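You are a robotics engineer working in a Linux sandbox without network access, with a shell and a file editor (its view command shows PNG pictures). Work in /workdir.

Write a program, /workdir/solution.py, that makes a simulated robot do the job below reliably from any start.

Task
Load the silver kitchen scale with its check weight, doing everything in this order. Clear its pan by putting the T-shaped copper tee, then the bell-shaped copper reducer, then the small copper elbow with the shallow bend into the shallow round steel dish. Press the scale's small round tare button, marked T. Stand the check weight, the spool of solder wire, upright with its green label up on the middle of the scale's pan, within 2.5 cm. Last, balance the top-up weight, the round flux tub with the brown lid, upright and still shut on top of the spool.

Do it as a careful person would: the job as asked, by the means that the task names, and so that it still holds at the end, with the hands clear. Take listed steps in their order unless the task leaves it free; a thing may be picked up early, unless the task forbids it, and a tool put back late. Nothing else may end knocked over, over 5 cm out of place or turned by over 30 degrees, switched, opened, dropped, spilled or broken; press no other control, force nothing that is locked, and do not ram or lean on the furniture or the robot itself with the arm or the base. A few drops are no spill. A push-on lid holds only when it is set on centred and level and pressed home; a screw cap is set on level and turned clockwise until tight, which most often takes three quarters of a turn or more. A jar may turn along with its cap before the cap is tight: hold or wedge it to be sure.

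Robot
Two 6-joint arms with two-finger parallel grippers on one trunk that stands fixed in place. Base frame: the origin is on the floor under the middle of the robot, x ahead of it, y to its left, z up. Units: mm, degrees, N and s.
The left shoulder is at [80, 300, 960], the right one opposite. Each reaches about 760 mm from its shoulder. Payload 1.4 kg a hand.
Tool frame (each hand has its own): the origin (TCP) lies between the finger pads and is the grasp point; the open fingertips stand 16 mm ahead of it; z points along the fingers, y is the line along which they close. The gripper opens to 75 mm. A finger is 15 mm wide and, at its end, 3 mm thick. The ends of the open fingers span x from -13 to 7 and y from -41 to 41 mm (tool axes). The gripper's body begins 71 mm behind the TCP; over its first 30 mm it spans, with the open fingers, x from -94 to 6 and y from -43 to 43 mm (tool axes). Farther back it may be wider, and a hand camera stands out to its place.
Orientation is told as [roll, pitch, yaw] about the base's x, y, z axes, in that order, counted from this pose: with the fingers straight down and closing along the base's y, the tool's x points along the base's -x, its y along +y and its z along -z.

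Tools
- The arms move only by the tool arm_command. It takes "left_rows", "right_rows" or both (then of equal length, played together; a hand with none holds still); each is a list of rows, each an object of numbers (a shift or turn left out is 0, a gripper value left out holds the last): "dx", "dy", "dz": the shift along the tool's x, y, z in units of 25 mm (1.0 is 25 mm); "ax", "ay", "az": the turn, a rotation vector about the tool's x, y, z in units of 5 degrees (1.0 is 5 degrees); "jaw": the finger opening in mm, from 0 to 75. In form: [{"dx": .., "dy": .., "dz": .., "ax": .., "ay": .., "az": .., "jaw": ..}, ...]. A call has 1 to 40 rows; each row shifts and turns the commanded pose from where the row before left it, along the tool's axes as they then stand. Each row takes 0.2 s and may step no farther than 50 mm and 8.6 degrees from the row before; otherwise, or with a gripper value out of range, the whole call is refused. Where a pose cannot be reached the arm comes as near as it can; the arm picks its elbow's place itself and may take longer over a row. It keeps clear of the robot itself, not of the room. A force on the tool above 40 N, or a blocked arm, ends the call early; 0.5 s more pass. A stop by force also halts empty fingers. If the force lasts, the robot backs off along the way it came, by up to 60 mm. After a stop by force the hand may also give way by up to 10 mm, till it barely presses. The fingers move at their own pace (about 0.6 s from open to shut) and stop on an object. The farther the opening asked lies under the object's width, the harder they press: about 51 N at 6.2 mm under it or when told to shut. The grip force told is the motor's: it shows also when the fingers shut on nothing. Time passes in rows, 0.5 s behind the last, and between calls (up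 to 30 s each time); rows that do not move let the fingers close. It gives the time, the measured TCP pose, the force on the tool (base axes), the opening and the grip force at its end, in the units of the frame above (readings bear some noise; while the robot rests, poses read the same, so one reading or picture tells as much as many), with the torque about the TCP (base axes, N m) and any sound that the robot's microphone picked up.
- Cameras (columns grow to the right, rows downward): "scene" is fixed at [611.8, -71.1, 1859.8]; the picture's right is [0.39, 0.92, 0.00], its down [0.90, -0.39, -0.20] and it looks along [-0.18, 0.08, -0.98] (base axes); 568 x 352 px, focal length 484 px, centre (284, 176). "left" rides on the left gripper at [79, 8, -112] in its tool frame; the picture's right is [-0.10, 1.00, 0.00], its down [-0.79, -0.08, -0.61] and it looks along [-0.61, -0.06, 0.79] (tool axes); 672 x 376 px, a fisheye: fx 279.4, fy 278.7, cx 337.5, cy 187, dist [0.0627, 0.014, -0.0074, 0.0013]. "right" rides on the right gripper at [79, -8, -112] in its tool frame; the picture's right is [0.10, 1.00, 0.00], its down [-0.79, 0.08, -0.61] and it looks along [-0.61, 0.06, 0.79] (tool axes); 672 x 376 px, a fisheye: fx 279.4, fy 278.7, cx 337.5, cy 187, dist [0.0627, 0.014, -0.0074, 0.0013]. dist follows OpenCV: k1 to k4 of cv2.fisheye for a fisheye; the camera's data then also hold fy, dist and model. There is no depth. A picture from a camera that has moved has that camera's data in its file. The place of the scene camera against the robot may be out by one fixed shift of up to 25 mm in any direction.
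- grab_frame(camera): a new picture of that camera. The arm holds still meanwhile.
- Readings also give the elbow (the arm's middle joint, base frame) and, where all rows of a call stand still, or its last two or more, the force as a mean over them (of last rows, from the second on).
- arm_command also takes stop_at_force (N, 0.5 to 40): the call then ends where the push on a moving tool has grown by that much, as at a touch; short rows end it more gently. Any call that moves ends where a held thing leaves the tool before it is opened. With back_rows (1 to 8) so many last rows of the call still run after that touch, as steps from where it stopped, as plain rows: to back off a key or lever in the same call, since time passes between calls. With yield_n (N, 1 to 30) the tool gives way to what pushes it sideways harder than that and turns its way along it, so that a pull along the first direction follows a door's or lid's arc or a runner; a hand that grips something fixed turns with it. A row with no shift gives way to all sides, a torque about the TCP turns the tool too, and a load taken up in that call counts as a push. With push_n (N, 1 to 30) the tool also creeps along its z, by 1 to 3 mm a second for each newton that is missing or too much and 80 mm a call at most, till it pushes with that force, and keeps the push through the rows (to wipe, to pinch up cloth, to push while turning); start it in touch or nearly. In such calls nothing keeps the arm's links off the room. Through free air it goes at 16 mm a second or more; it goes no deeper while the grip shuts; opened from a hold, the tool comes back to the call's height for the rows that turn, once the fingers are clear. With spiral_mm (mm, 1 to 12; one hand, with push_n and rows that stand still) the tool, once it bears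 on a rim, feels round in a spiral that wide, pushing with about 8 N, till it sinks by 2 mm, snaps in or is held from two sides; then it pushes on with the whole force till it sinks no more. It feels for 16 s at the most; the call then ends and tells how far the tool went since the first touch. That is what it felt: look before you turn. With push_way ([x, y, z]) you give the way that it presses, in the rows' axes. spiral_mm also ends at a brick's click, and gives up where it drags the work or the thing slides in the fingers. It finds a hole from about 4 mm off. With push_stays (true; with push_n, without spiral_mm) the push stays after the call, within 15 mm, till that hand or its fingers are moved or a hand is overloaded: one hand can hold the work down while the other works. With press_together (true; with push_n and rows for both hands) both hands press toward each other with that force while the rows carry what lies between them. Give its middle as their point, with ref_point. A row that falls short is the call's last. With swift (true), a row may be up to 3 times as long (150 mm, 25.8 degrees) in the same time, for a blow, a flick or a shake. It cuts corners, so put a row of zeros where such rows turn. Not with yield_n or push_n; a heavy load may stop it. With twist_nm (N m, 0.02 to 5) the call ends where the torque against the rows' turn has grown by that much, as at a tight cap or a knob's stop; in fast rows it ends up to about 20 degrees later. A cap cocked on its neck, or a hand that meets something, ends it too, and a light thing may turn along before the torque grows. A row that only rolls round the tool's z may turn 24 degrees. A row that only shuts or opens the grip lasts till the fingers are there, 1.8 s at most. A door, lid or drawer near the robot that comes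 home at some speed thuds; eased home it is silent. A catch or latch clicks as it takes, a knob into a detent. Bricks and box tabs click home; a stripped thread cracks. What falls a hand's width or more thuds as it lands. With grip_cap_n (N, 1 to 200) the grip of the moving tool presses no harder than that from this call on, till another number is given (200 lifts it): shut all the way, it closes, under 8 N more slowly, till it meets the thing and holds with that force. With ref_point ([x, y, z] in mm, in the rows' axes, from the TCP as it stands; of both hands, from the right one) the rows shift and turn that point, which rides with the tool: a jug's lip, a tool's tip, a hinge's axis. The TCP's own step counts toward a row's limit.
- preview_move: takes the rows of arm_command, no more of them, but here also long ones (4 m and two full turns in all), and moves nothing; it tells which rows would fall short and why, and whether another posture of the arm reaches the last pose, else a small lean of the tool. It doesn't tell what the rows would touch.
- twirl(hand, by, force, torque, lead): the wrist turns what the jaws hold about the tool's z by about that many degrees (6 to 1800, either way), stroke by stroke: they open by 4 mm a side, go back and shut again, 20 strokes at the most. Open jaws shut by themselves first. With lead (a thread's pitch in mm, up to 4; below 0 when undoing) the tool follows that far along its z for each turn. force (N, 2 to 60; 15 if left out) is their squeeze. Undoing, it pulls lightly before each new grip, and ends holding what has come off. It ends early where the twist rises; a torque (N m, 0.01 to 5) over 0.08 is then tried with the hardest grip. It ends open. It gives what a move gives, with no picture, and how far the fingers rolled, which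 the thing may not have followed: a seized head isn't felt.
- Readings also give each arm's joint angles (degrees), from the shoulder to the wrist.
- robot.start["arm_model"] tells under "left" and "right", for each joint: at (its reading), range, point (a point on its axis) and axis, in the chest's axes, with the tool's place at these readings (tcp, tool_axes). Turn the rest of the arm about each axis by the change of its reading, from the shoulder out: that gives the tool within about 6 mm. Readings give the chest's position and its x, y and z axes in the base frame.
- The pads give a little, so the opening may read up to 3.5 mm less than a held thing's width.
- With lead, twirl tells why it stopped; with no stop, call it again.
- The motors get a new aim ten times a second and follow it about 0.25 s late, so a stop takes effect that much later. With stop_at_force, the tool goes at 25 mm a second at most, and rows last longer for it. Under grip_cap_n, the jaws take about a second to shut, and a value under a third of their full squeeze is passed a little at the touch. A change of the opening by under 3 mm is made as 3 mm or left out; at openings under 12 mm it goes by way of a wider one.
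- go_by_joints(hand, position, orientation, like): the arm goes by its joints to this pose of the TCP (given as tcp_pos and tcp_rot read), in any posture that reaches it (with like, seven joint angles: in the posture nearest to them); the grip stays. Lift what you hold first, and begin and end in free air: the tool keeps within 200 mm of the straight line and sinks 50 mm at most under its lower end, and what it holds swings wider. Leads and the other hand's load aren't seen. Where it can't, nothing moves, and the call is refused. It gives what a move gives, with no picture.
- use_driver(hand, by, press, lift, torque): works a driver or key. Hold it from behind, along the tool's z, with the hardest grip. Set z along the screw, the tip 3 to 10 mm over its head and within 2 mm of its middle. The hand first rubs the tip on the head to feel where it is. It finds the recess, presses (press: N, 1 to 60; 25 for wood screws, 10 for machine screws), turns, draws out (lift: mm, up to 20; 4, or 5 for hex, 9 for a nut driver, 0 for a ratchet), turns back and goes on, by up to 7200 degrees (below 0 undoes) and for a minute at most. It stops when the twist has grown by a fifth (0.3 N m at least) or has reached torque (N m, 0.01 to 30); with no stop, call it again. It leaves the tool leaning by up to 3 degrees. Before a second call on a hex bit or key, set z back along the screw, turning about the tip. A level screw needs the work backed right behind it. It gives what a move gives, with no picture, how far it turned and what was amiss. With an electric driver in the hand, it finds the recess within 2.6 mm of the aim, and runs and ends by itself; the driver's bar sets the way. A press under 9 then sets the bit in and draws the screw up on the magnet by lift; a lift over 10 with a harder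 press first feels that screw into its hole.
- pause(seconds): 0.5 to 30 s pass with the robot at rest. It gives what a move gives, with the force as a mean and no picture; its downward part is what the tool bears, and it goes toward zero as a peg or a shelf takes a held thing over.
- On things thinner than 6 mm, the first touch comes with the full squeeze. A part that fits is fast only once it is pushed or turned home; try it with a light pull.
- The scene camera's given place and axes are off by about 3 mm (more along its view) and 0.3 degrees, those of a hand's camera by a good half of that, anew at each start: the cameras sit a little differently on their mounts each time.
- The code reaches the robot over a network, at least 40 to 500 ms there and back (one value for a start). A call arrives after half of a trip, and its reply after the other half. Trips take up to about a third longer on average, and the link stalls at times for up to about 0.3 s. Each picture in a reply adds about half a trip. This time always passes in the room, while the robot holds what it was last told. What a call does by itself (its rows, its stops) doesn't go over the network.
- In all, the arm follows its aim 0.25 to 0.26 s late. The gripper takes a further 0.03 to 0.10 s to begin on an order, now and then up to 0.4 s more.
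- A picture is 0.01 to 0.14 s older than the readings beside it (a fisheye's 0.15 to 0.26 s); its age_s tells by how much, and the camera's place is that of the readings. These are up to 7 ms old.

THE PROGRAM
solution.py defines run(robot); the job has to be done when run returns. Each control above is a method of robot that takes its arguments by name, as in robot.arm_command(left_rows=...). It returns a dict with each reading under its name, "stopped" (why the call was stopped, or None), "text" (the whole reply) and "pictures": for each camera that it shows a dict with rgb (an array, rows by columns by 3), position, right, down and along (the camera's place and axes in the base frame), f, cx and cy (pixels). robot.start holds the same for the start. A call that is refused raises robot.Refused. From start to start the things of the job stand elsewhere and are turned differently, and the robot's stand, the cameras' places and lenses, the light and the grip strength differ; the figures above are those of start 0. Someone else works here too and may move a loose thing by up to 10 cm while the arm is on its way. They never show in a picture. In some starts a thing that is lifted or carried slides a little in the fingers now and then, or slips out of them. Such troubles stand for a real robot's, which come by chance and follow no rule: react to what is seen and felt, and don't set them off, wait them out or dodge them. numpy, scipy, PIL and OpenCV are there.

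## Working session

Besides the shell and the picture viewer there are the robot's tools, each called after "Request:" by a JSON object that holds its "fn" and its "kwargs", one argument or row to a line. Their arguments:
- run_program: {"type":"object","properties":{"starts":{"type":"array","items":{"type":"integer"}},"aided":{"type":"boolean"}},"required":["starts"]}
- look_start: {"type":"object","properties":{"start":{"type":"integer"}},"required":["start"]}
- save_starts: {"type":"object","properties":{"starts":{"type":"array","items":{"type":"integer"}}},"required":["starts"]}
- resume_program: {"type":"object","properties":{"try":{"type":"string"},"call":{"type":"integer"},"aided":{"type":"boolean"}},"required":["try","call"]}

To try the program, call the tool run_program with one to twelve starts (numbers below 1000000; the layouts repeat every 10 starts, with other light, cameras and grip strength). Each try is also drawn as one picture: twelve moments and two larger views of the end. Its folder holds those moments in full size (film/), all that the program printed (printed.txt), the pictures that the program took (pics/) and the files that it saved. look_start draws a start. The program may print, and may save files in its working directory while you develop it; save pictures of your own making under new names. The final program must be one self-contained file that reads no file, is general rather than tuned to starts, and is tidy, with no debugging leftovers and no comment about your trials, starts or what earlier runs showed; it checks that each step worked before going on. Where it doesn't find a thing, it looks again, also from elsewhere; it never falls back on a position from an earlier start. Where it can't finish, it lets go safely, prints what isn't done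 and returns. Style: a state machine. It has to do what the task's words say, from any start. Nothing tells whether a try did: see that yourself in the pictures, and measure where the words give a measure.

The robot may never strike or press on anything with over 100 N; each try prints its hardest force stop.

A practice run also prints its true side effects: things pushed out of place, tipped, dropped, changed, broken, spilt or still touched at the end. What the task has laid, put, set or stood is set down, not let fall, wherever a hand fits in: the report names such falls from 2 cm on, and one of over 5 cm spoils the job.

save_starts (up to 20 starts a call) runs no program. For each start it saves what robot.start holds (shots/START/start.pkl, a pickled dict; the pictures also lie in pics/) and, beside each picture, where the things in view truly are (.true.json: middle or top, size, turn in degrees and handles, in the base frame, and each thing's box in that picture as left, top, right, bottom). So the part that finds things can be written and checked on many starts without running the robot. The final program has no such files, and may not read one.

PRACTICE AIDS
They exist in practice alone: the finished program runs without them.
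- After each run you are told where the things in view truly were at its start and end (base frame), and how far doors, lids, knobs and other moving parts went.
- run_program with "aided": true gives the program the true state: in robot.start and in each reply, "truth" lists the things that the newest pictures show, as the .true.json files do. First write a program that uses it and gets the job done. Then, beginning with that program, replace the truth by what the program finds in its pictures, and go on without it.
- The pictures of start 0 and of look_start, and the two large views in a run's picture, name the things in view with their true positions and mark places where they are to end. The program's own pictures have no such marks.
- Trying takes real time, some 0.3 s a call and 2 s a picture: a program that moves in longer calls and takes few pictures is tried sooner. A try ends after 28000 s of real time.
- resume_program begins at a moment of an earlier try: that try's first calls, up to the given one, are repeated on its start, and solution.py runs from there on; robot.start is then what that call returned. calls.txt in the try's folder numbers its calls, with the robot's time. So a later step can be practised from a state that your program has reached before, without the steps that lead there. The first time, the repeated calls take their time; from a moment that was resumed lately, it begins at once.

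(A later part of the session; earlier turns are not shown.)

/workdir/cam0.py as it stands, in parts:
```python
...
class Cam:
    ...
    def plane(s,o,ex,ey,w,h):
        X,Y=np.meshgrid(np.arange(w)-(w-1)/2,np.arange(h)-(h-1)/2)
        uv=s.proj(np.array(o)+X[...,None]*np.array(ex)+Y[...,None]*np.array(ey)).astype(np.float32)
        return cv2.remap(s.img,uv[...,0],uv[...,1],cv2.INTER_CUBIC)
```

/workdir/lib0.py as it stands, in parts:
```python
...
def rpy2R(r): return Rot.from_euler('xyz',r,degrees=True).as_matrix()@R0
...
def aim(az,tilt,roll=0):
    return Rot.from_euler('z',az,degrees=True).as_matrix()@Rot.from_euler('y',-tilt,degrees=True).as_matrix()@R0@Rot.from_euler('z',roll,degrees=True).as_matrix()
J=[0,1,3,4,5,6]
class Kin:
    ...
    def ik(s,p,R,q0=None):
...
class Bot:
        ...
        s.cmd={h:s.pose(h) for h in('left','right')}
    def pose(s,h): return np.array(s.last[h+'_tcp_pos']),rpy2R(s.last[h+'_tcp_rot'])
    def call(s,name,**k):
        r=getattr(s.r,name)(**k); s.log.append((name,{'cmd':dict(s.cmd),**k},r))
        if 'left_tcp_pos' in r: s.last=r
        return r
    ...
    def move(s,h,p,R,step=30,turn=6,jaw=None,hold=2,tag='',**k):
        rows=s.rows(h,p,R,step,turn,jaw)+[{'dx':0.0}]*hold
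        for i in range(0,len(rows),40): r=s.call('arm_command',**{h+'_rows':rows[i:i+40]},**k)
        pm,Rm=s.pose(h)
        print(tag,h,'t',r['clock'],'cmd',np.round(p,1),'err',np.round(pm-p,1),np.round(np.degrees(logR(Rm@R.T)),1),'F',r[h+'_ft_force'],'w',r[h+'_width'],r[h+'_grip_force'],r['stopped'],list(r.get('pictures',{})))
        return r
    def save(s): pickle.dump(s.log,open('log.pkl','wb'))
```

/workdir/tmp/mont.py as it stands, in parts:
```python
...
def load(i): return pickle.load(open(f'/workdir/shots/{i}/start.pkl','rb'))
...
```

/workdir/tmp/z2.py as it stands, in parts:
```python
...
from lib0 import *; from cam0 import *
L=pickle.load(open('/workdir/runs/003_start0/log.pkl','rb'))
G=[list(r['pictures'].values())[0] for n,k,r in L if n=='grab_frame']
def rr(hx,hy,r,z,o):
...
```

View /workdir/tmp/z.png

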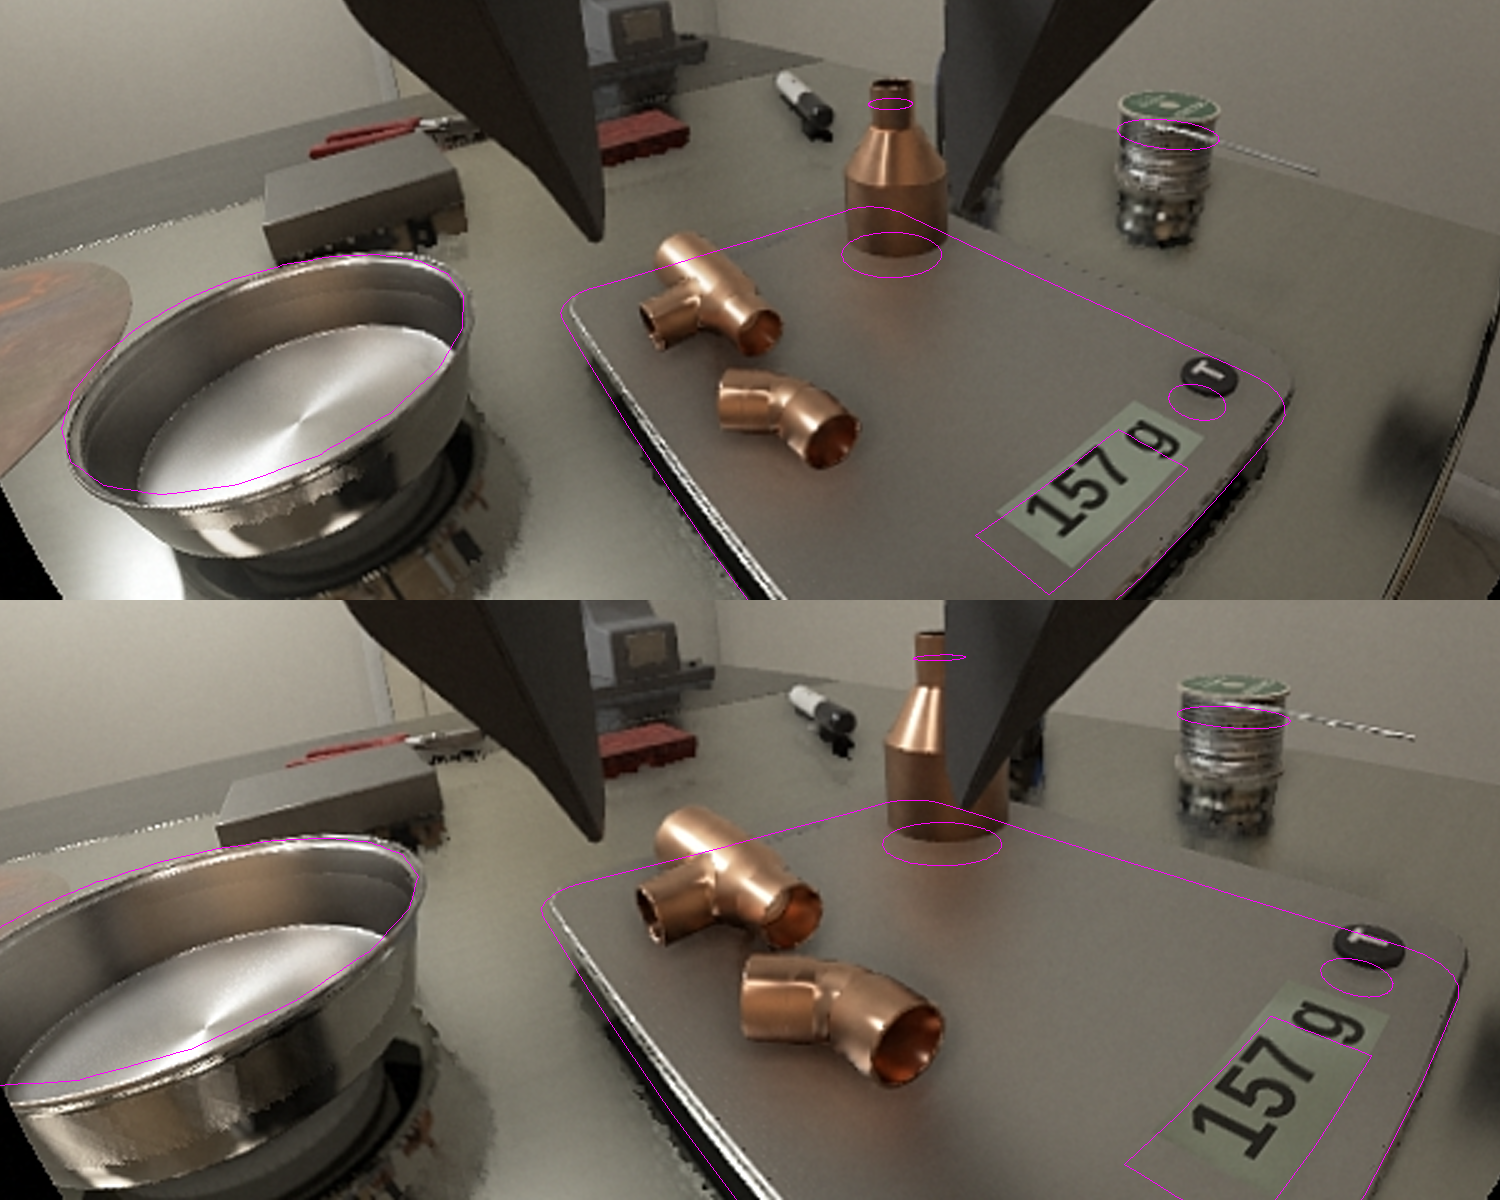

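```bash
cd /workdir; cat > tmp/z3.py <<'E'
import sys; sys.path.insert(0,'/workdir')
from lib0 import *; from cam0 import *
L=pickle.load(open('/workdir/runs/003_start0/log.pkl','rb'))
last=None; out={}
for n,k,r in L:
    if 'left_tcp_pos' in r: last=r
    if n=='grab_frame' and k['camera']!='scene':
        h=k['camera']; C=Cam(r['pictures'][h]); p=np.array(last[h+'_tcp_pos']);R=rpy2R(last[h+'_tcp_rot'])
        C.p=(C.p-p)@R; C.R=R.T@C.R; out.setdefault(h,[]).append(C)
ims=[]
for h in out:
    print(h,np.mean([c.p for c in out[h]],0),np.std([c.p for c in out[h]],0),np.mean([c.R for c in out[h]],0).T.round(4))
    C=out[h][0]; C.img=np.median([c.img for c in out[h]],0).astype(np.uint8)
    a=C.plane([6,0,-35],[0,0.3,0],[0,0,0.3],640,440); a=(255*(a/255.)**0.55).astype(np.uint8)
    for x in range(-80,81,10): cv2.line(a,(int(320+x/0.3),425),(int(320+x/0.3),440),(255,255,0)); cv2.putText(a,str(x),(int(320+x/0.3)-8,420),0,0.35,(255,255,0),1)
    for z in range(-100,30,10): cv2.putText(a,str(z),(0,int(220+(z+35)/0.3)+3),0,0.35,(255,255,0),1)
    for y in(-37.5,37.5): cv2.line(a,(int(320+y/0.3),0),(int(320+y/0.3),400),(255,0,255))
    cv2.line(a,(100,int(220+51/.3)),(540,int(220+51/.3)),(255,0,255))
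    ims.append(a)
cv2.imwrite('/workdir/tmp/z.png',np.hstack(ims)[:,:,::-1])
E
python3 tmp/z3.py
```

```text
left [  78.55086314    7.75337737 -113.08315558] [0.2433249  0.36913244 0.15919634] [[-9.720e-02  9.953e-01 -8.000e-04]
 [-7.871e-01 -7.740e-02 -6.119e-01]
 [-6.091e-01 -5.880e-02  7.909e-01]]
right [  78.65539202   -7.84053846 -112.79728375] [0.06547141 0.07634043 0.13389516] [[ 9.780e-02  9.952e-01 -5.000e-04]
 [-7.869e-01  7.700e-02 -6.123e-01]
 [-6.093e-01  6.030e-02  7.906e-01]]
```

View /workdir/tmp/z.png

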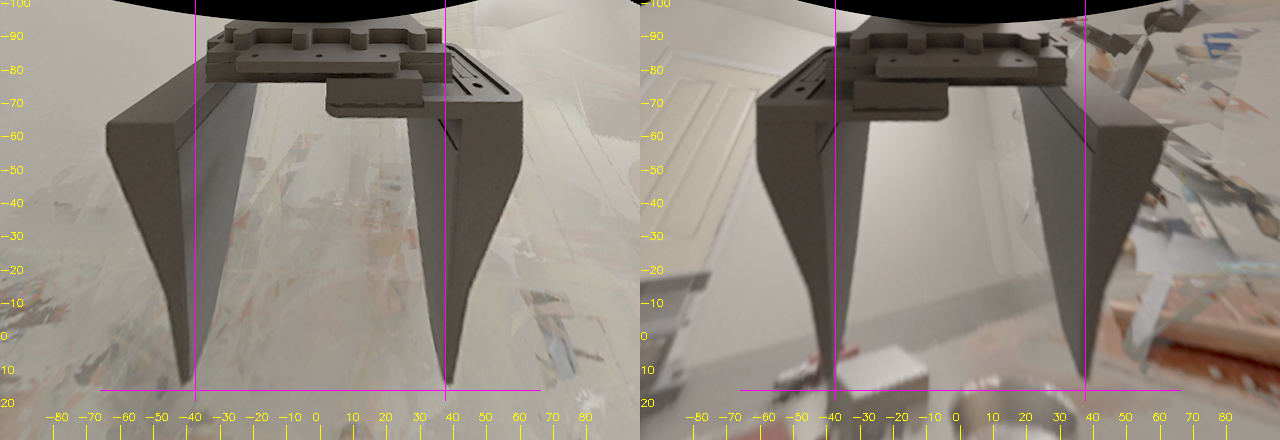

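```bash
cd /workdir; mkdir -p src; cat > src/a_geom.py <<'E'
import cv2
import numpy as np
from scipy.spatial.transform import Rotation

UP = np.array([0.0, 0.0, 1.0])
TOOL_DOWN = np.diag([-1.0, 1.0, -1.0])


def vec(*values):
    return np.array(values, float)


def unit(v):
    return v / np.maximum(np.linalg.norm(v, axis=-1, keepdims=True), 1e-9)


def turn(rotvec):
    return cv2.Rodrigues(np.asarray(rotvec, float))[0]


def turn_vector(R):
    return Rotation.from_matrix(R).as_rotvec()


def yawed(degrees):
    return turn(UP * np.radians(degrees))


def heading(v):
    return float(np.degrees(np.arctan2(v[1], v[0])))


def wrap(degrees, period=360.0):
    return (degrees + period / 2) % period - period / 2


class Camera:
    """A picture and the pose it was taken from."""

    def __init__(self, picture):
        self.rgb = np.ascontiguousarray(picture["rgb"][..., :3])
        self.p = np.array(picture["position"], float)
        u, _, v = np.linalg.svd(np.array([picture[k] for k in ("right", "down", "along")], float).T)
        self.R = u @ v
        self.f = vec(picture["f"], picture.get("fy", picture["f"]))
        self.centre = vec(picture["cx"], picture["cy"])
        self.dist = np.array(picture["dist"], float) if picture.get("model") == "fisheye" else None
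        self.soft = cv2.GaussianBlur(self.rgb.astype(np.float32), (0, 0), 0.7)
        self.blind = np.zeros(self.rgb.shape[:2], np.uint8)

    def bend(self, angle):
        return 1 + np.polyval(np.r_[self.dist[::-1], 0.0], angle * angle)

    def lens(self, q):
        if self.dist is None:
            return q[..., :2] / np.maximum(q[..., 2:], 1.0) * self.f + self.centre
        r = np.maximum(np.hypot(q[..., 0], q[..., 1]), 1e-9)
        angle = np.arctan2(r, q[..., 2])
        return q[..., :2] * (angle * self.bend(np.minimum(angle, 1.5)) / r)[..., None] * self.f + self.centre

    def project(self, points):
        return self.lens((np.asarray(points, float) - self.p) @ self.R)

    def ray(self, uv):
        x = (np.asarray(uv, float) - self.centre) / self.f
        if self.dist is None:
            return unit(np.concatenate([x, np.ones_like(x[..., :1])], -1)) @ self.R.T
        bent = np.maximum(np.linalg.norm(x, axis=-1, keepdims=True), 1e-9)
        angle = bent
        for _ in range(8):
            angle = bent / self.bend(angle)
        return np.concatenate([x * np.sin(angle) / bent, np.cos(angle)], -1) @ self.R.T

    def on_level(self, uv, z):
        d = self.ray(uv)
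        return self.p + d * (z - self.p[2]) / np.minimum(d[..., 2:], -1e-3)

    def colours(self, uv, image=None):
        flat = np.asarray(uv, np.float32).reshape(len(uv), -1, 2)
        image = self.soft if image is None else image
        out = cv2.remap(image, flat, None, cv2.INTER_LINEAR, borderMode=cv2.BORDER_REPLICATE)
        return out.reshape(uv.shape[:-1] + image.shape[2:])
E
cat > tmp/z4.py <<'E'
import sys; sys.path.insert(0,'/workdir/src')
from a_geom import *; import pickle
L=pickle.load(open('/workdir/runs/003_start0/log.pkl','rb'))
G=[list(r['pictures'].values())[0] for n,k,r in L if n=='grab_frame']
rows=[]
for k in (8,16):
    I=Camera(G[k-3]).soft[::-1,::-1][130:,30:600]; S=I.sum(2)+30
    rg=(I[...,0]-I[...,1])/S; rb=(I[...,0]-I[...,2])/S
    rows.append(np.hstack([np.clip(100+rg*900,0,255),np.clip(40+rb*600,0,255)]))
s=pickle.load(open('/workdir/shots/5/start.pkl','rb')); I=Camera(s['pictures']['scene']).soft[60:330];I=np.pad(I,((0,0),(0,2),(0,0))); S=I.sum(2)+30
rg=(I[...,0]-I[...,1])/S; rb=(I[...,0]-I[...,2])/S
rows.append(np.hstack([np.clip(100+rg*900,0,255),np.clip(40+rb*600,0,255)]))
cv2.imwrite('/workdir/tmp/z.png',np.vstack(rows).astype(np.uint8))
E
python3 tmp/z4.py
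```

```text
(no output)
```

View /workdir/tmp/z.png

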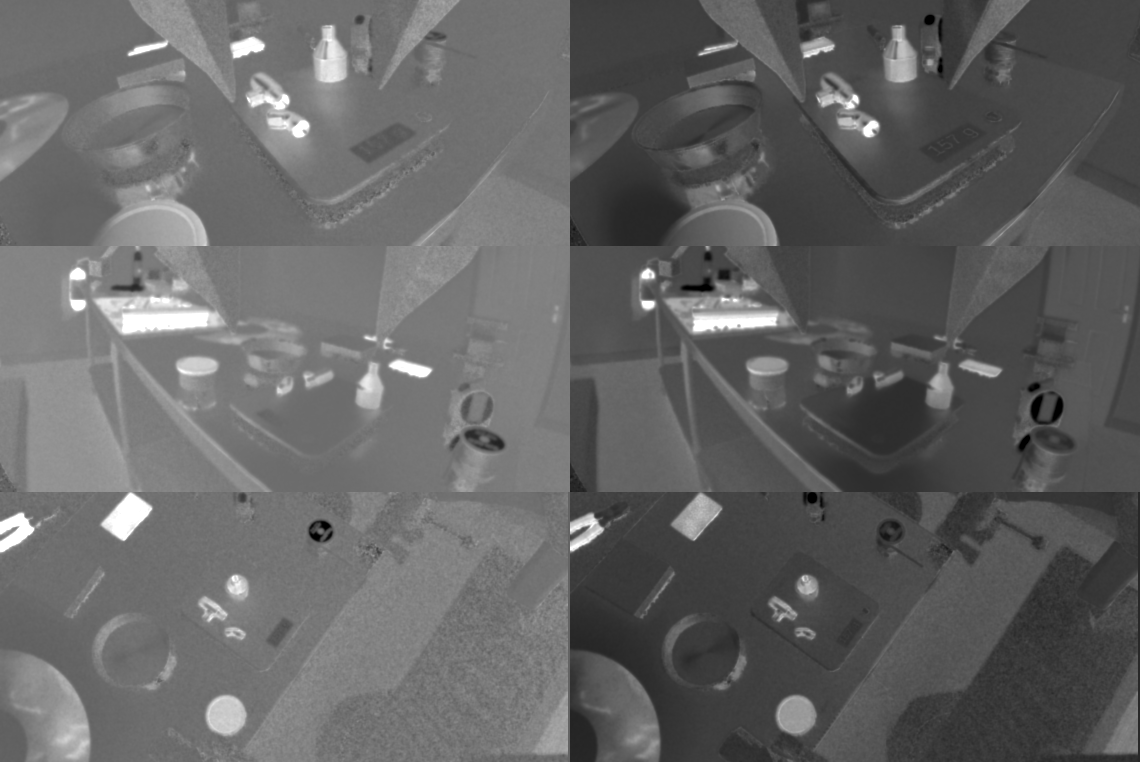

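```bash
cd /workdir; python3 - <<'E'
s=open('src/a_geom.py').read()
s=s.replace('''        self.soft = cv2.GaussianBlur(self.rgb.astype(np.float32), (0, 0), 0.7)
        self.blind = np.zeros(self.rgb.shape[:2], np.uint8)
''','''        r, g, b = cv2.split(cv2.GaussianBlur(self.rgb.astype(np.float32), (0, 0), 0.7))
        total = r + g + b + 40
        self.cues = cv2.merge([(2 * r - g - b) / total, (g - r) / total, np.log(total)])
        self.blind = np.zeros(self.rgb.shape[:2], np.uint8)
''').replace("image = self.soft if","image = self.cues if")
open('src/a_geom.py','w').write(s)
E
cat > src/b_things.py <<'E'


# Kinds of edge: weights of the cues (warmth, greenness, brightness), inside minus outside.
WARM, LABEL, SCREEN, DARK, BRIGHT, ANY = range(6)
EDGE_CUES = np.array([[22.0, 0, 0], [0, 30.0, 0], [0, 90.0, 0], [0, 0, -5.0], [0, 0, 4.0], [0, 0, 9.0]])

SCALE_TOP = 18.0
PAN_MIDDLE = vec(18, 0, SCALE_TOP)
BUTTON = vec(-86, -55, SCALE_TOP + 3)
DISH_RIM, DISH_FLOOR, DISH_DEPTH, DISH_BASE = 74.0, 63.0, 42.0, 2.0
SPOOL_RADIUS, SPOOL_HEIGHT = 29.0, 42.0
LID_RADIUS, LID_UNDERSIDE, TUB_HEIGHT = 38.0, 29.0, 39.0


class Cone:
    """A cut cone round the line from a to b."""

    def __init__(self, a, b, radius_a, radius_b=None):
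        self.a, self.b = vec(*a), vec(*b)
        self.ra, self.rb = radius_a, radius_a if radius_b is None else radius_b
        self.length = np.linalg.norm(self.b - self.a)
        self.axis = (self.b - self.a) / self.length
        self.u = unit(np.cross(self.axis, np.eye(3)[np.argmin(np.abs(self.axis))]))
        self.v = np.cross(self.axis, self.u)
        angles = np.linspace(0, 2 * np.pi, int(16 + max(self.ra, self.rb)), endpoint=False)
        self.spokes = np.cos(angles)[:, None] * self.u + np.sin(angles)[:, None] * self.v
        self.corners = np.vstack([self.a + self.ra * self.spokes, self.b + self.rb * self.spokes])

    def contour(self, eye):
        """Points and tangents of the outline seen from eye."""
        slope = (self.rb - self.ra) / self.length
        sight = eye - self.a
        level = self.ra + slope * (sight @ self.axis)
        facing = self.spokes @ sight > level
        points, tangents = [], []
        for end, radius, side in ((self.a, self.ra, -1), (self.b, self.rb, 1)):
            spokes = self.spokes[facing != (side * (eye - end) @ self.axis > 0)]
            points.append(end + radius * spokes)
            tangents.append(np.cross(self.axis, spokes))
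        off_axis = np.hypot(sight @ self.u, sight @ self.v)
        if off_axis > abs(level) and self.length > 4:
            share = ((np.arange(self.length // 3) + 0.5) / (self.length // 3))[:, None]
            for side in (-1, 1):
                angle = np.arctan2(sight @ self.v, sight @ self.u) + side * np.arccos(level / off_axis)
                spoke = np.cos(angle) * self.u + np.sin(angle) * self.v
                start, stop = self.a + self.ra * spoke, self.b + self.rb * spoke
                points.append(start + share * (stop - start))
                tangents.append(np.tile(unit(stop - start), (len(share), 1)))
        return np.vstack(points), np.vstack(tangents)

    def distance(self, points):
        along = (points - self.a) @ self.axis
        radial = np.linalg.norm(points - self.a - along[..., None] * self.axis, axis=-1)
        out = radial - (self.ra + (self.rb - self.ra) * np.clip(along / self.length, 0, 1))
        return box_distance(np.stack([out, np.abs(along - self.length / 2) - self.length / 2], -1))


class Plate:
    """A level rectangle with round corners, reaching from its face down by depth."""

    def __init__(self, middle, half_x, half_y, corner, depth=0.0, near_side_only=False):
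        self.middle, self.half, self.depth = vec(*middle), vec(half_x, half_y), depth
        self.near_side_only = near_side_only
        ring = [vec(sx * (half_x - corner) + corner * np.cos(a), sy * (half_y - corner) + corner * np.sin(a), 0)
                for k, (sx, sy) in enumerate(((1, 1), (-1, 1), (-1, -1), (1, -1)))
                for a in np.radians(90 * k + np.linspace(0, 90, 7))]
        ring = np.array(ring + ring[:1])
        way = np.r_[0, np.cumsum(np.linalg.norm(np.diff(ring, axis=0), axis=1))]
        stops = np.linspace(0, way[-1], int(30 + way[-1] / 10), endpoint=False)
        trace = lambda s: np.stack([np.interp(s, way, ring[:, k], period=way[-1]) for k in range(3)], -1)
        self.points, self.tangents = self.middle + trace(stops), unit(trace(stops + 0.5) - trace(stops - 0.5))
        self.corners = np.vstack([self.middle + ring, self.points])

    def contour(self, eye):
        facing = np.sum(np.cross(self.tangents, UP) * unit(eye - self.points), axis=1) > 0.15
        keep = facing | (not self.near_side_only)
        return self.points[keep], self.tangents[keep]

    def distance(self, points):
        offset = points - self.middle + UP * self.depth / 2
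        return box_distance(np.abs(offset) - np.r_[self.half, self.depth / 2])


def box_distance(excess):
    return np.linalg.norm(np.maximum(excess, 0), axis=-1) + np.minimum(excess.max(axis=-1), 0)


def upright(bottom, top, radius, top_radius=None, at=(0, 0)):
    return Cone((*at, bottom), (*at, top), radius, top_radius)


# The parts of each thing in its own frame, hindmost first: kind of edge and shapes.
SHAPES = {
    "scale": [(ANY, [Plate((0, 0, SCALE_TOP - 1), 110, 85, 20, SCALE_TOP - 1)]),
              (SCREEN, [Plate((-86, 0, SCALE_TOP), 12, 30, 0.5)]),
              (DARK, [upright(SCALE_TOP, BUTTON[2], 9, at=BUTTON[:2])])],
    "dish": [(ANY, [upright(DISH_DEPTH - 2, DISH_DEPTH, DISH_RIM)]),
             (BRIGHT, [upright(0, DISH_BASE, DISH_FLOOR)])],
    "spool": [(ANY, [upright(0, SPOOL_HEIGHT, SPOOL_RADIUS)]),
              (LABEL, [upright(SPOOL_HEIGHT, SPOOL_HEIGHT + 0.1, 26)])],
    "tub": [(None, [upright(0, LID_UNDERSIDE, 34)]),
            (WARM, [upright(LID_UNDERSIDE, TUB_HEIGHT, LID_RADIUS)])],
    "tee": [(WARM, [Cone((-9, 0, 0), (29, 0, 0), 12), Cone((-16, 0, 0), (-9, 0, 0), 9, 12),
                    Cone((-29, 0, 0), (-16, 0, 0), 9), Cone((-2, 0, 0), (-2, 26.5, 0), 9)])],
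    "elbow": [(WARM, [Cone((-20, 0, 0), (2, 0, 0), 8.7), Cone((-1.5, -1.5, 0), (14, 14, 0), 8.7)])],
    "reducer": [(WARM, [upright(0, 32, 22), upright(32, 54, 22, 9), upright(54, 68, 9)])],
}


class Thing:
    """A thing of the job, with its pose in the frame of the scene camera."""

    def __init__(self, name, p, R=np.eye(3)):
        self.name, self.p, self.R = name, np.array(p, float), np.array(R, float)

    @property
    def parts(self):
        return SHAPES[self.name]

    def copy(self):
        return Thing(self.name, self.p, self.R)

    def world(self, points):
        return np.asarray(points, float) @ self.R.T + self.p

    def own(self, points):
        return (np.asarray(points, float) - self.p) @ self.R

    def corners(self):
        return self.world(np.vstack([shape.corners for _, shapes in self.parts for shape in shapes]))
E
cat > src/c_fit.py <<'E'


HIDDEN = 255


def paint(camera, mask, points, value):
    uv = np.clip(camera.project(points), -2000, 2000)
    cv2.fillConvexPoly(mask, cv2.convexHull(np.int32(np.round(uv * 8))), int(value), cv2.LINE_8, 3)


def part_map(camera, things):
    """Which part shows in each pixel; nearer parts get higher numbers."""
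    layers = []
    for index, thing in enumerate(things):
        depth = np.linalg.norm(thing.p - camera.p) + {"scale": 500, "dish": DISH_RIM}.get(thing.name, 0)
        for k, (kind, shapes) in enumerate(thing.parts):
            layers.append((depth - k / 100, index, kind, shapes))
        if thing.name == "dish":
            layers.append((depth - 2 * DISH_RIM, index, None, None))
    layers.sort(key=lambda layer: -layer[0])
    mask = np.zeros_like(camera.blind)
    for number, (_, index, _, shapes) in enumerate(layers, 1):
        thing = things[index]
        for hull in [shape.corners for shape in shapes] if shapes else near_wall(thing.own(camera.p)):
            paint(camera, mask, thing.world(hull), number)
    mask[camera.blind > 0] = HIDDEN
    return mask, layers


def near_wall(eye):
    """The pieces of the dish's wall that turn their outside to the eye."""
    spokes = np.array([yawed(a)[:, 0] for a in range(0, 361, 15)])
    foot, brim = spokes * DISH_FLOOR, spokes * (DISH_RIM - 4) + UP * (DISH_DEPTH - 4)
    lean = (DISH_RIM - DISH_FLOOR) / DISH_DEPTH
    return [np.vstack([foot[k:k + 2], brim[k:k + 2]]) for k in range(len(spokes) - 1)
            if spokes[k] @ eye > DISH_FLOOR + lean * eye[2]]


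class Outline:
    """Sample points on those edges of the things which a camera should see."""

    def __init__(self, camera, things):
        mask, layers = part_map(camera, things)
        rows = []
        for number, (_, index, kind, shapes) in enumerate(layers, 1):
            thing = things[index]
            for shape in shapes if kind is not None else []:
                points, tangents = shape.contour(thing.own(camera.p))
                rows.append(np.hstack([thing.world(points), tangents @ thing.R.T,
                                       np.tile(np.r_[thing.world(shape.corners.mean(0)), index, kind, number],
                                               (len(points), 1))]))
        rows = np.vstack(rows)
        uv = camera.project(rows[:, :3])
        along = unit(camera.project(rows[:, :3] + 0.2 * rows[:, 3:6]) - uv)
        normal = along[:, ::-1] * vec(1, -1)
        inward = camera.project(rows[:, :3] + 0.02 * (rows[:, 6:9] - rows[:, :3])) - uv
        normal *= -np.sign(np.sum(normal * inward, axis=1, keepdims=True))
        size = vec(*mask.shape[::-1])
        at = lambda step: mask[tuple(np.clip(np.round(uv + step * normal), 0, size - 1).astype(int).T[::-1])]
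        keep = (at(-1.2) == rows[:, 11]) & (at(1.8) < rows[:, 11]) & np.all((uv > 3) & (uv < size - 4), axis=1)
        self.expected = np.bincount(rows[:, 9].astype(int), minlength=len(things))
        self.points, self.uv, self.normal = rows[keep, :3], uv[keep], normal[keep]
        self.owner, self.kind = rows[keep, 9].astype(int), rows[keep, 10].astype(int)

    def evidence(self, camera, reach):
        """How much like its edge the picture looks at steps across each sample, 0 to 1."""
        steps = np.arange(-np.ceil(reach) - 1, np.ceil(reach) + 1.1, 0.5)
        cues = camera.colours(self.uv[:, None] + steps[:, None] * self.normal[:, None])
        rise = np.einsum("nsc,nc->ns", cues[:, :-4] - cues[:, 4:], EDGE_CUES[self.kind])
        rise = np.where((self.kind == ANY)[:, None], np.abs(rise), np.maximum(rise, 0)).astype(np.float32)
        peak = cv2.dilate(rise, np.ones((1, 7), np.uint8))
        return steps[2:-2], (rise * rise / (peak * peak + 1)) ** 2

    def agreement(self, camera, count):
        """For each thing, the mean evidence on its outline and the share of that outline in sight."""
        seen = np.bincount(self.owner, minlength=count)
        if not len(self.owner):
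            return np.zeros(count), np.zeros(count)
        best = self.evidence(camera, 1)[1].max(axis=1)
        return np.bincount(self.owner, best, count) / np.maximum(seen, 1), seen / np.maximum(self.expected, 1)


def fit(camera, things, slack, camera_prior=None, widths=(3, 2, 1.4, 1, 1)):
    """Move the things, and the camera if it has a prior, till their outlines lie on the picture's edges.

    slack is, for each thing, how far it may be off in x, y, z (mm) and yaw (degrees);
    camera_prior is the mean position, axes and covariance of the camera. Gives the camera's covariance.
    """
    count = 6 + 4 * len(things)
    stiffness = np.zeros((count, count))
    spread = np.maximum(np.broadcast_to(slack, (len(things), 4)), 1e-3) * vec(1, 1, 1, np.pi / 180)
    stiffness[6:, 6:] = np.diag(spread.ravel() ** -2.0)
    stiffness[:6, :6] = np.linalg.inv(camera_prior[2]) if camera_prior else 1e12 * np.eye(6)
    state, information = np.zeros(count), stiffness
    for width in widths:
        outline = Outline(camera, things)
        if not len(outline.owner):
            break
        if camera_prior:
            state[:6] = np.r_[camera.p - camera_prior[0], turn_vector(camera.R @ camera_prior[1].T)]
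        pull = np.stack([np.sum((camera.project(outline.points + 0.1 * e) - outline.uv) * outline.normal, axis=1)
                         for e in np.eye(3)], axis=1) * 10
        jacobian = np.zeros((len(pull), count))
        jacobian[:, :6] = -np.hstack([pull, np.cross(outline.points - camera.p, pull)])
        for index, thing in enumerate(things):
            own = outline.owner == index
            jacobian[own, 6 + 4 * index:10 + 4 * index] = np.column_stack(
                [pull[own], np.cross(outline.points[own] - thing.p, pull[own])[:, 2]])
        steps, evidence = outline.evidence(camera, 3.5 * width)
        trust = np.where(outline.kind == ANY, 0.05, 0.25) / (0.5 + width * width / 2)
        change = np.zeros(count)
        for _ in range(5):
            near = evidence * np.exp(-0.5 * ((steps - (jacobian @ change)[:, None]) / width) ** 2)
            mass = near.sum(axis=1) + 1e-9
            weight = trust * mass / (mass + 0.8)
            information = stiffness + jacobian.T @ (jacobian * weight[:, None])
            change = np.linalg.solve(information, jacobian.T @ (weight * (near @ steps) / mass) - stiffness @ state)
        state += change
        if camera_prior:
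            camera.p, camera.R = camera.p + change[:3], turn(change[3:6]) @ camera.R
        for thing, step in zip(things, change[6:].reshape(-1, 4)):
            thing.p, thing.R = thing.p + step[:3], turn(UP * step[3]) @ thing.R
    return np.linalg.inv(information)[:6, :6]
E
cat > tmp/dev.py <<'E'
import sys,pickle,json,glob,time,os
src=''.join(open(f).read() for f in sorted(glob.glob('/workdir/src/[a-z]_*.py')))
open('/workdir/tmp/_all.py','w').write(src)
sys.path.insert(0,'/workdir/tmp')
from _all import *
np.set_printoptions(precision=1,suppress=True,linewidth=200)
def rpy2R(r): return Rotation.from_euler('xyz',r,degrees=True).as_matrix()@TOOL_DOWN
def truth_things(i):
    T={t['name']:t for t in json.load(open(f'/workdir/shots/{i%10}/pics/000_scene.true.json'))['things']}
    c=lambda n:np.array(T[n].get('centre',T[n].get('top')))
    f=lambda n,d=(0,0):np.r_[c(n)[:2]+d,T[n]['foot_top_z'][0]]
    return [Thing('scale',c('kitchen scale pan')-PAN_MIDDLE),Thing('dish',f('steel parts dish')),Thing('spool',f('solder wire spool',(33,0))),Thing('tub',f('flux tub')),
      Thing('tee',c('copper tee')+[0,-7,1]),Thing('elbow',c('shallow copper elbow')+[0,-5.7,0]),Thing('reducer',f('copper reducer coupling'))]
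def draw(cam,things,S=2,flip=True):
    im=cv2.resize(cam.rgb,None,fx=S,fy=S,interpolation=cv2.INTER_CUBIC)
    o=Outline(cam,things)
    if len(o.owner):
      e=o.evidence(cam,1)[1].max(1)
      for uv,k in zip(o.uv,e):
        x,y=np.int32(np.round((uv+.5)*S-.5)); im[y:y+2 if S>2 else y+1,x:x+2]=(0,255,0) if k>0.35 else (255,0,255)
    return im[::-1,::-1].copy() if flip and cam.dist is not None else im
def show(ims,cols=2,path='/workdir/tmp/z.png'):
    ims=list(ims); h=max(i.shape[0] for i in ims); w=max(i.shape[1] for i in ims)
    ims=[np.pad(i,((0,h-i.shape[0]),(0,w-i.shape[1]),(0,0))) for i in ims]
    while len(ims)%cols: ims.append(ims[0]*0)
    cv2.imwrite(path,np.vstack([np.hstack(ims[i:i+cols]) for i in range(0,len(ims),cols)])[:,:,::-1])
def frames(run):
    L=pickle.load(open(glob.glob(f'/workdir/runs/{run}*/log.pkl')[0],'rb')); last=None; out=[]
    for n,k,r in L:
        if 'left_tcp_pos' in r: last=r
        if n=='grab_frame': out.append((k['camera'],r['pictures'][k['camera']],last))
    return out,L
E
cat > src/d_hand.py <<'E'


def finger_hulls(jaw):
    """Convex pieces of a gripper in its tool frame, for an opening."""
    finger = np.array([(x, y, z) for x0, x1, thick, z in ((-10, 7, 4, 17), (-26, 8, 10, -14), (-60, 8, 28, -58), (-90, 8, 28, -72))
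                       for x in (x0, x1) for y in (jaw / 2 - 1.5, jaw / 2 + thick)], float)
    body = np.array([(x, y, z) for x in (-96, 8) for y in (-46, 46) for z in (-63, -150)], float)
    return [finger[k:k + 8] * vec(1, side, 1) for side in (-1, 1) for k in (0, 4, 8)] + [body]


def blind_spots(camera, tcp, axes, jaw):
    """Mark where the gripper and the lens's dark border fill a hand camera's picture."""
    for hull in finger_hulls(jaw):
        between = [(a + b) / 2 for a in hull for b in hull]
        paint(camera, camera.blind, tcp + np.array(between) @ axes.T, 1)
    rows, columns = np.indices(camera.blind.shape)
    camera.blind[np.hypot(columns - camera.centre[0], rows - camera.centre[1]) > 1.16 * camera.f[0]] = 1


def coarse_aim(camera, things, span):
    """Turns of the camera, up to span degrees, that bring the outlines nearest to edges of their kind."""
    outline = Outline(camera, things)
    sure = outline.kind != ANY
    if sure.sum() < 10:
        return [np.eye(3)]
    step = max(span / 9, 0.4)
    kinds = outline.kind[sure]
    slopes = []
    for weights in EDGE_CUES[:ANY]:
        cue = cv2.GaussianBlur((camera.cues @ weights).astype(np.float32), (0, 0), 1.0)
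        slope = -np.dstack(np.gradient(cue)[::-1]) * 2.5
        slope *= np.linalg.norm(slope, axis=2, keepdims=True) / (1 + np.sum(slope * slope, axis=2, keepdims=True))
        slope[camera.blind > 0] = 0
        slopes.append(cv2.GaussianBlur(slope, (0, 0), 2.0 * step))
    grid = np.arange(-span, span + 1e-6, step)
    turns = Rotation.from_rotvec([(a, b, c) for a in grid for b in grid for c in grid[1::2]], degrees=True)
    sight = (outline.points[sure] - camera.p) @ camera.R
    score = np.zeros(len(turns))
    for kind in set(kinds):
        own = np.flatnonzero(kinds == kind)
        share = np.ceil(len(own) / 60)
        own = own[::int(share)]
        uv = camera.lens(sight[own] @ turns.as_matrix())
        score += np.sqrt(share) * np.einsum("tnk,nk->t", camera.colours(uv, slopes[kind]), outline.normal[sure][own])
    best, vectors = [], turns.as_rotvec(degrees=True)
    for _ in range(3):
        k = int(np.argmax(score))
        best.append(turns[k].as_matrix())
        score[np.linalg.norm((vectors - vectors[k]) * vec(1, 1, 0.5), axis=1) < 2.5 * step] = -np.inf
    return best
E
cat > tmp/t1.py <<'E'
from dev import *
F,L=frames('003')
ims=[]
for i,(h,pic,r) in enumerate(F):
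    if h=='scene': continue
    t0=time.time()
    C=Camera(pic); p=np.array(r[h+'_tcp_pos']); R=rpy2R(r[h+'_tcp_rot']); blind_spots(C,p,R,r[h+'_width'])
    p0,R0=C.p.copy(),C.R.copy(); cov=np.diag(np.r_[[10]*3,[0.08]*3]**2.)
    best=None
    for Q in coarse_aim(C,truth_things(0),7):
        C.p,C.R=p0.copy(),R0@Q; th=truth_things(0)
        P=fit(C,th,[0.7,0.7,0.3,1],(p0,R0,cov),(6,4,3,2,1.4,1,1))
        o=Outline(C,th); a,v=o.agreement(C,7); sc=(a*v*o.expected).sum()
        if best is None or sc>best[0]: best=(sc,C.p,C.R,th,P,a)
    sc,C.p,C.R,th,P,a=best
    dR=C.R@R0.T; tcp=C.p+dR@(p-p0)
    print(i+3,h,p,'dtcp',tcp-p,'drot',np.degrees(turn_vector(dR)),'tool',np.degrees(R.T@turn_vector(dR)),'sd',np.sqrt(np.diag(P))*[1,1,1,57,57,57],(a*10).astype(int),round(time.time()-t0,1))
    if i+3 in (7,10,11,15): ims.append(draw(C,th,2.5)[200:,150:1500]if i+3!=15 else draw(C,th,2.5)[100:840,:1350])
show(ims[:2],1)
E
cd tmp; python3 t1.py
```

```text
3 left [ 305.7  297.7 1002. ] dtcp [-2.8  3.4 -0.8] drot [ 0.9  0.  -1.4] tool [-0.9  0.   1.4] sd [3.8 2.4 4.5 0.4 0.6 0.4] [4 0 4 8 0 0 7] 0.2
4 left [ 369.   210.4 1006.6] dtcp [-4.5  1.3  6.4] drot [ 2.   0.4 -0.6] tool [-1.8  0.9  0.6] sd [4.  1.9 5.9 0.4 1.3 0.3] [9 0 3 7 0 6 0] 0.2
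5 left [400.6 210.1 958.6] dtcp [-4.8  2.9 -1. ] drot [ 2.   0.8 -0.1] tool [-1.7  0.8  1.1] sd [1.4 1.4 1.5 0.2 0.3 0.3] [4 6 3 6 0 8 7] 0.2
6 left [370.1 209.7 919.9] dtcp [-9.   2.5 -3.2] drot [2.  0.7 0.6] tool [-1.8  0.7  1. ] sd [3.1 2.1 1.3 0.1 0.3 0.4] [5 6 5 5 0 0 8] 0.2
7 left [ 419.8  122.8 1011.9] dtcp [ 0.2 -1.1  2.5] drot [ 3.3  0.7 -0.2] tool [-2.5  2.1  0.8] sd [1.4 1.9 2.  0.3 0.4 0.2] [5 3 0 6 7 6 6] 0.2
8 left [ 451.2  100.2 1007.1] dtcp [ 2.   2.  -4.4] drot [ 2.1  0.1 -0.5] tool [-1.3  1.   1.4] sd [1.1 1.3 1.8 0.2 0.3 0.2] [5 5 4 3 7 6 6] 0.2
9 left [ 519.5   80.  1003.5] dtcp [ 0.5  1.  -3.7] drot [ 2.1  0.1 -0.3] tool [-1.3  1.1  1.3] sd [1.1 1.1 1.4 0.2 0.3 0.2] [4 4 3 0 7 6 7] 0.2
10 left [559.5  69.5 968.5] dtcp [ 1.2  1.3 -4. ] drot [ 2.3  0.4 -0.3] tool [-1.2  1.4  1.4] sd [0.9 0.9 0.9 0.2 0.3 0.3] [4 4 2 0 6 5 6] 0.2
11 left [ 520.4  199.4 1011. ] dtcp [ 1.6  0.7 -2.2] drot [ 1.9  1.2 -1.1] tool [-0.9  1.5  1.8] sd [1.1 0.9 1.6 0.2 0.3 0.2] [5 4 4 8 7 5 6] 0.2
12 left [ 401.6   50.7 1077.7] dtcp [ 1.5  0.2 -4.7] drot [ 2.5 -0.3  0. ] tool [-1.4  1.4  1.6] sd [1.8 2.1 3.1 0.2 0.5 0.3] [4 4 4 0 7 5 6] 0.2
14 right [ 305.6 -299.8 1000.5] dtcp [-3.6 -3.6  3. ] drot [-2.4 -0.9  0.5] tool [ 2.4 -0.9 -0.5] sd [4.6 3.6 4.5 0.4 0.4 0.5] [4 4 0 7 6 5 0] 0.2
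15 right [ 446.9 -200.7 1006.1] dtcp [0.6 0.4 0.6] drot [-1.9 -0.9  0.2] tool [ 2.  -0.4 -0.7] sd [3.  1.8 2.5 0.3 0.5 0.4] [5 3 5 6 9 5 4] 0.2
16 right [ 350.3 -121.2 1078.6] dtcp [-3.7 -0.3  3.5] drot [-1.5 -1.6 -1.3] tool [ 2.5 -0.3 -0.6] sd [2.7 3.  2.5 0.2 0.3 0.4] [4 3 4 6 4 5 5] 0.2
17 left [ 401.5   50.9 1077.5] dtcp [ 1.6  0.  -5.1] drot [ 2.5 -0.3  0. ] tool [-1.4  1.3  1.6] sd [1.8 2.1 3.1 0.2 0.5 0.3] [4 4 4 0 6 5 6] 0.2
18 right [ 350.1 -121.1 1078.5] dtcp [-3.8 -0.4  3. ] drot [-1.4 -1.6 -1.3] tool [ 2.4 -0.4 -0.6] sd [2.7 3.  2.5 0.2 0.3 0.4] [4 3 4 6 4 5 6] 0.2
19 left [ 401.5   48.7 1078.7] dtcp [ 1.3 -2.4 -7.7] drot [ 2.2 -0.8 -0.5] tool [0.8 1.  2. ] sd [3.1 2.1 3.8 0.5 0.7 0.3] [5 0 5 8 0 0 7] 0.2
20 right [ 349.9 -121.1 1078.3] dtcp [-3.8 -0.4  3.3] drot [-1.5 -1.6 -1.3] tool [ 2.4 -0.3 -0.6] sd [2.7 3.  2.5 0.2 0.3 0.4] [4 3 4 6 4 5 6] 0.2
21 left [ 400.4   49.1 1077. ] dtcp [ 0.3 -0.9 -6.5] drot [ 2.5  0.6 -0. ] tool [-2.1 -1.   1.2] sd [1.9 3.3 3.5 0.3 0.5 0.4] [4 3 4 0 7 7 7] 0.2
```

View /workdir/tmp/z.png

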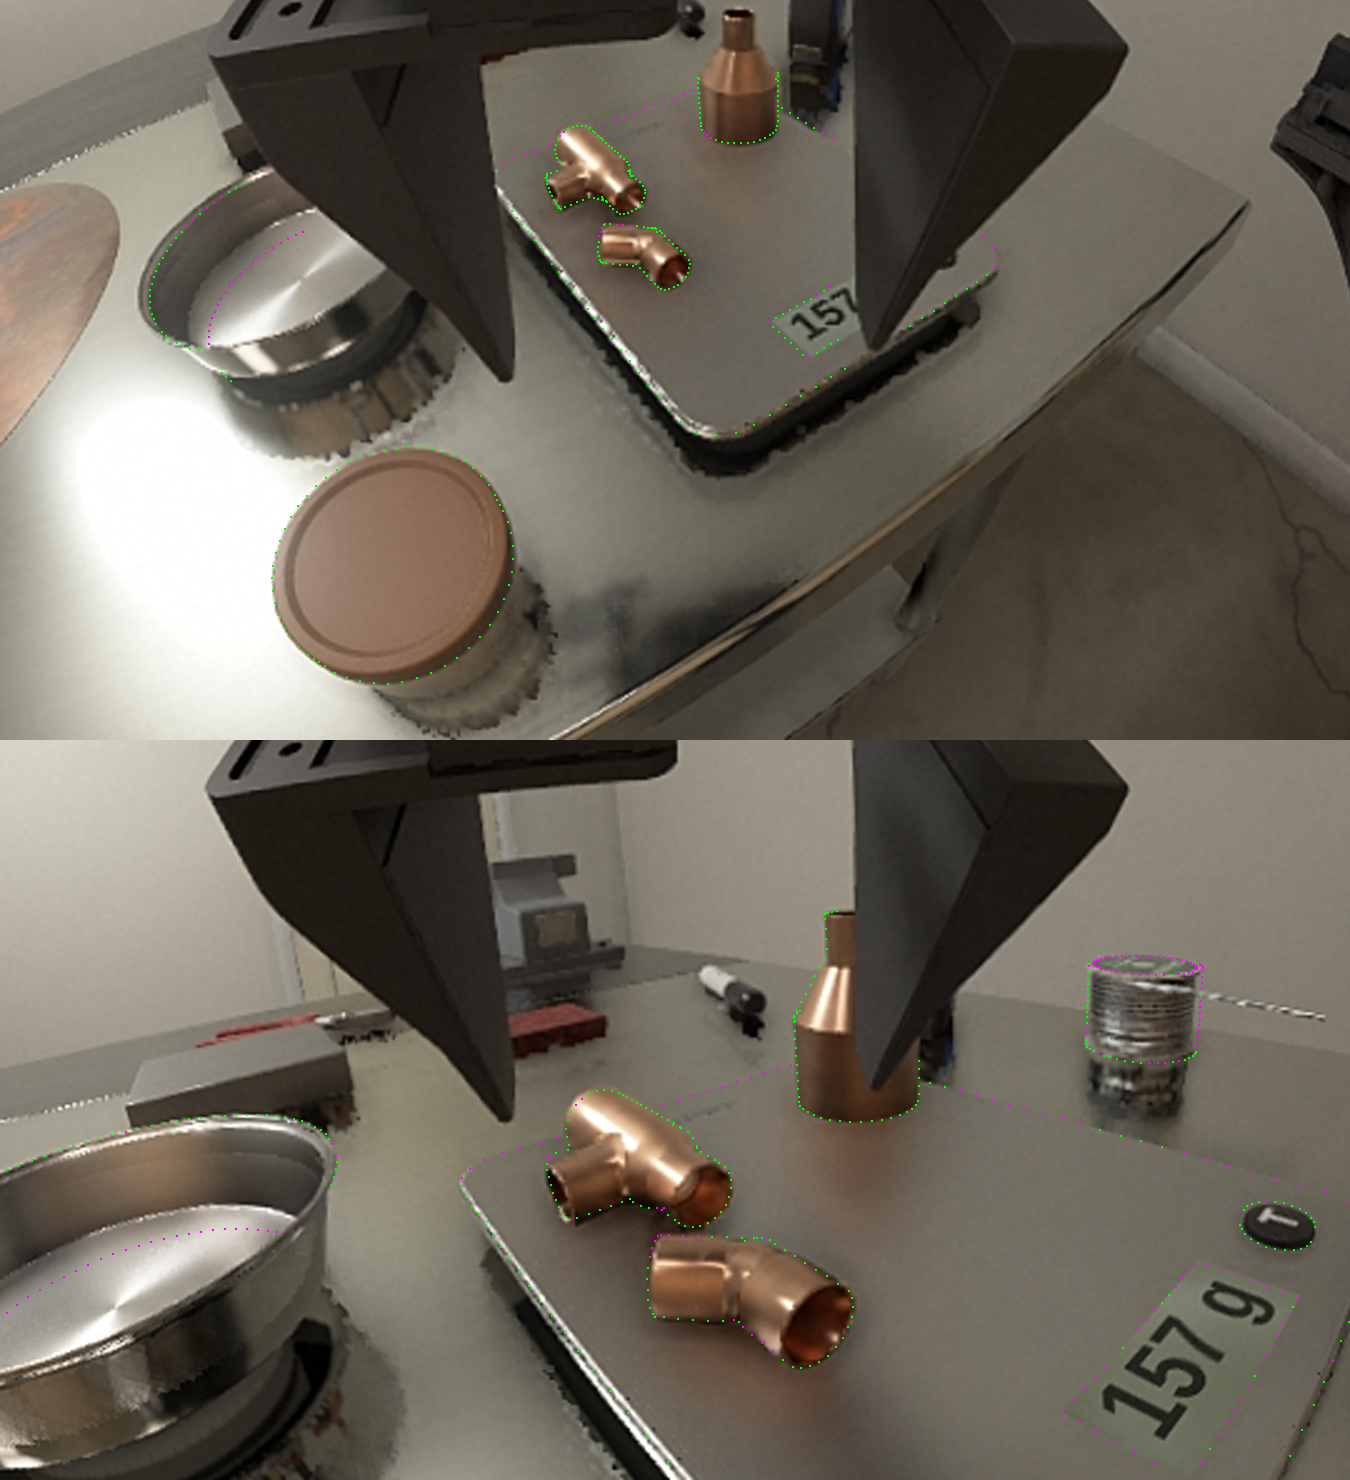

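```bash
cd /workdir; cat > ex1.py <<'E'

def run(robot):
    b=Bot(robot)
    g=lambda c:b.call('grab_frame',camera=c)
    T={t['name']:np.array(t.get('centre',t.get('top'))) for t in robot.start['truth']}
    pan=T['kitchen scale pan']
    def go(h,p,t,roll=0,daz=0,jaw=None,z=None):
        p=np.array(p,float); 
        if z: p[2]=z
        az=np.degrees(np.arctan2(p[1]-(300 if h=='left' else -300),p[0]-60))+daz
        while b.kin[h].ik(p,aim(az,t,roll))[1]>0.5 and t<60: t+=3
        b.move(h,p,aim(az,t,roll),jaw=jaw,hold=3); g(h)
    import builtins
    try:
        g('scene')
        p,R=b.cmd['left']
        b.move('left',[p[0],p[1],max(p[2],1010)],R)
        tub=T['flux tub']; dish=T['steel parts dish']
        go('left',tub+[-50,0,0],10,z=1020); go('left',tub+[-10,0,0],35,z=990); go('left',tub+[-20,0,0],45,z=960)
        go('left',pan+[-120,100,0],15,z=1030); go('left',pan+[-30,60,0],30,z=1010,jaw=40); go('left',pan+[10,60,0],35,z=1000,jaw=0)
        go('left',pan+[-100,-50,0],35,z=1005,jaw=0); go('left',pan+[0,0,0],40,z=1020,jaw=75)
        go('left',pan+[-30,60,0],30,z=1020,roll=25,daz=0);go('left',pan+[-30,60,0],30,z=1020,roll=0,daz=25)
        go('left',dish+[-60,0,0],30,z=1000); go('left',dish+[0,0,0],35,z=980)
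        go('left',[300,350,1050],20); 
        p,R=b.cmd['right']
        b.move('right',[p[0],p[1],1010],R)
        sp=T['solder wire spool']+[33,0,0]
        go('right',sp+[-80,0,0],10,z=1020); go('right',sp+[-20,0,0],25,z=985); go('right',sp+[-10,0,0],40,z=965)
        go('right',pan+[-140,-100,0],15,z=1030); go('right',pan+[-100,-55,0],30,z=1010,jaw=0); go('right',pan+[0,0,0],40,z=1020,jaw=75)
        go('right',[300,-350,1050],20); g('scene')
    finally:
        b.save()
E
sed -i 's/        print(tag,h,/        if VERBOSE: print(tag,h,/; s/^J=\[0,1,3,4,5,6\]/J=[0,1,3,4,5,6]; VERBOSE=False/' lib0.py; cat lib0.py ex1.py > solution.py
```

```text
(no output)
```

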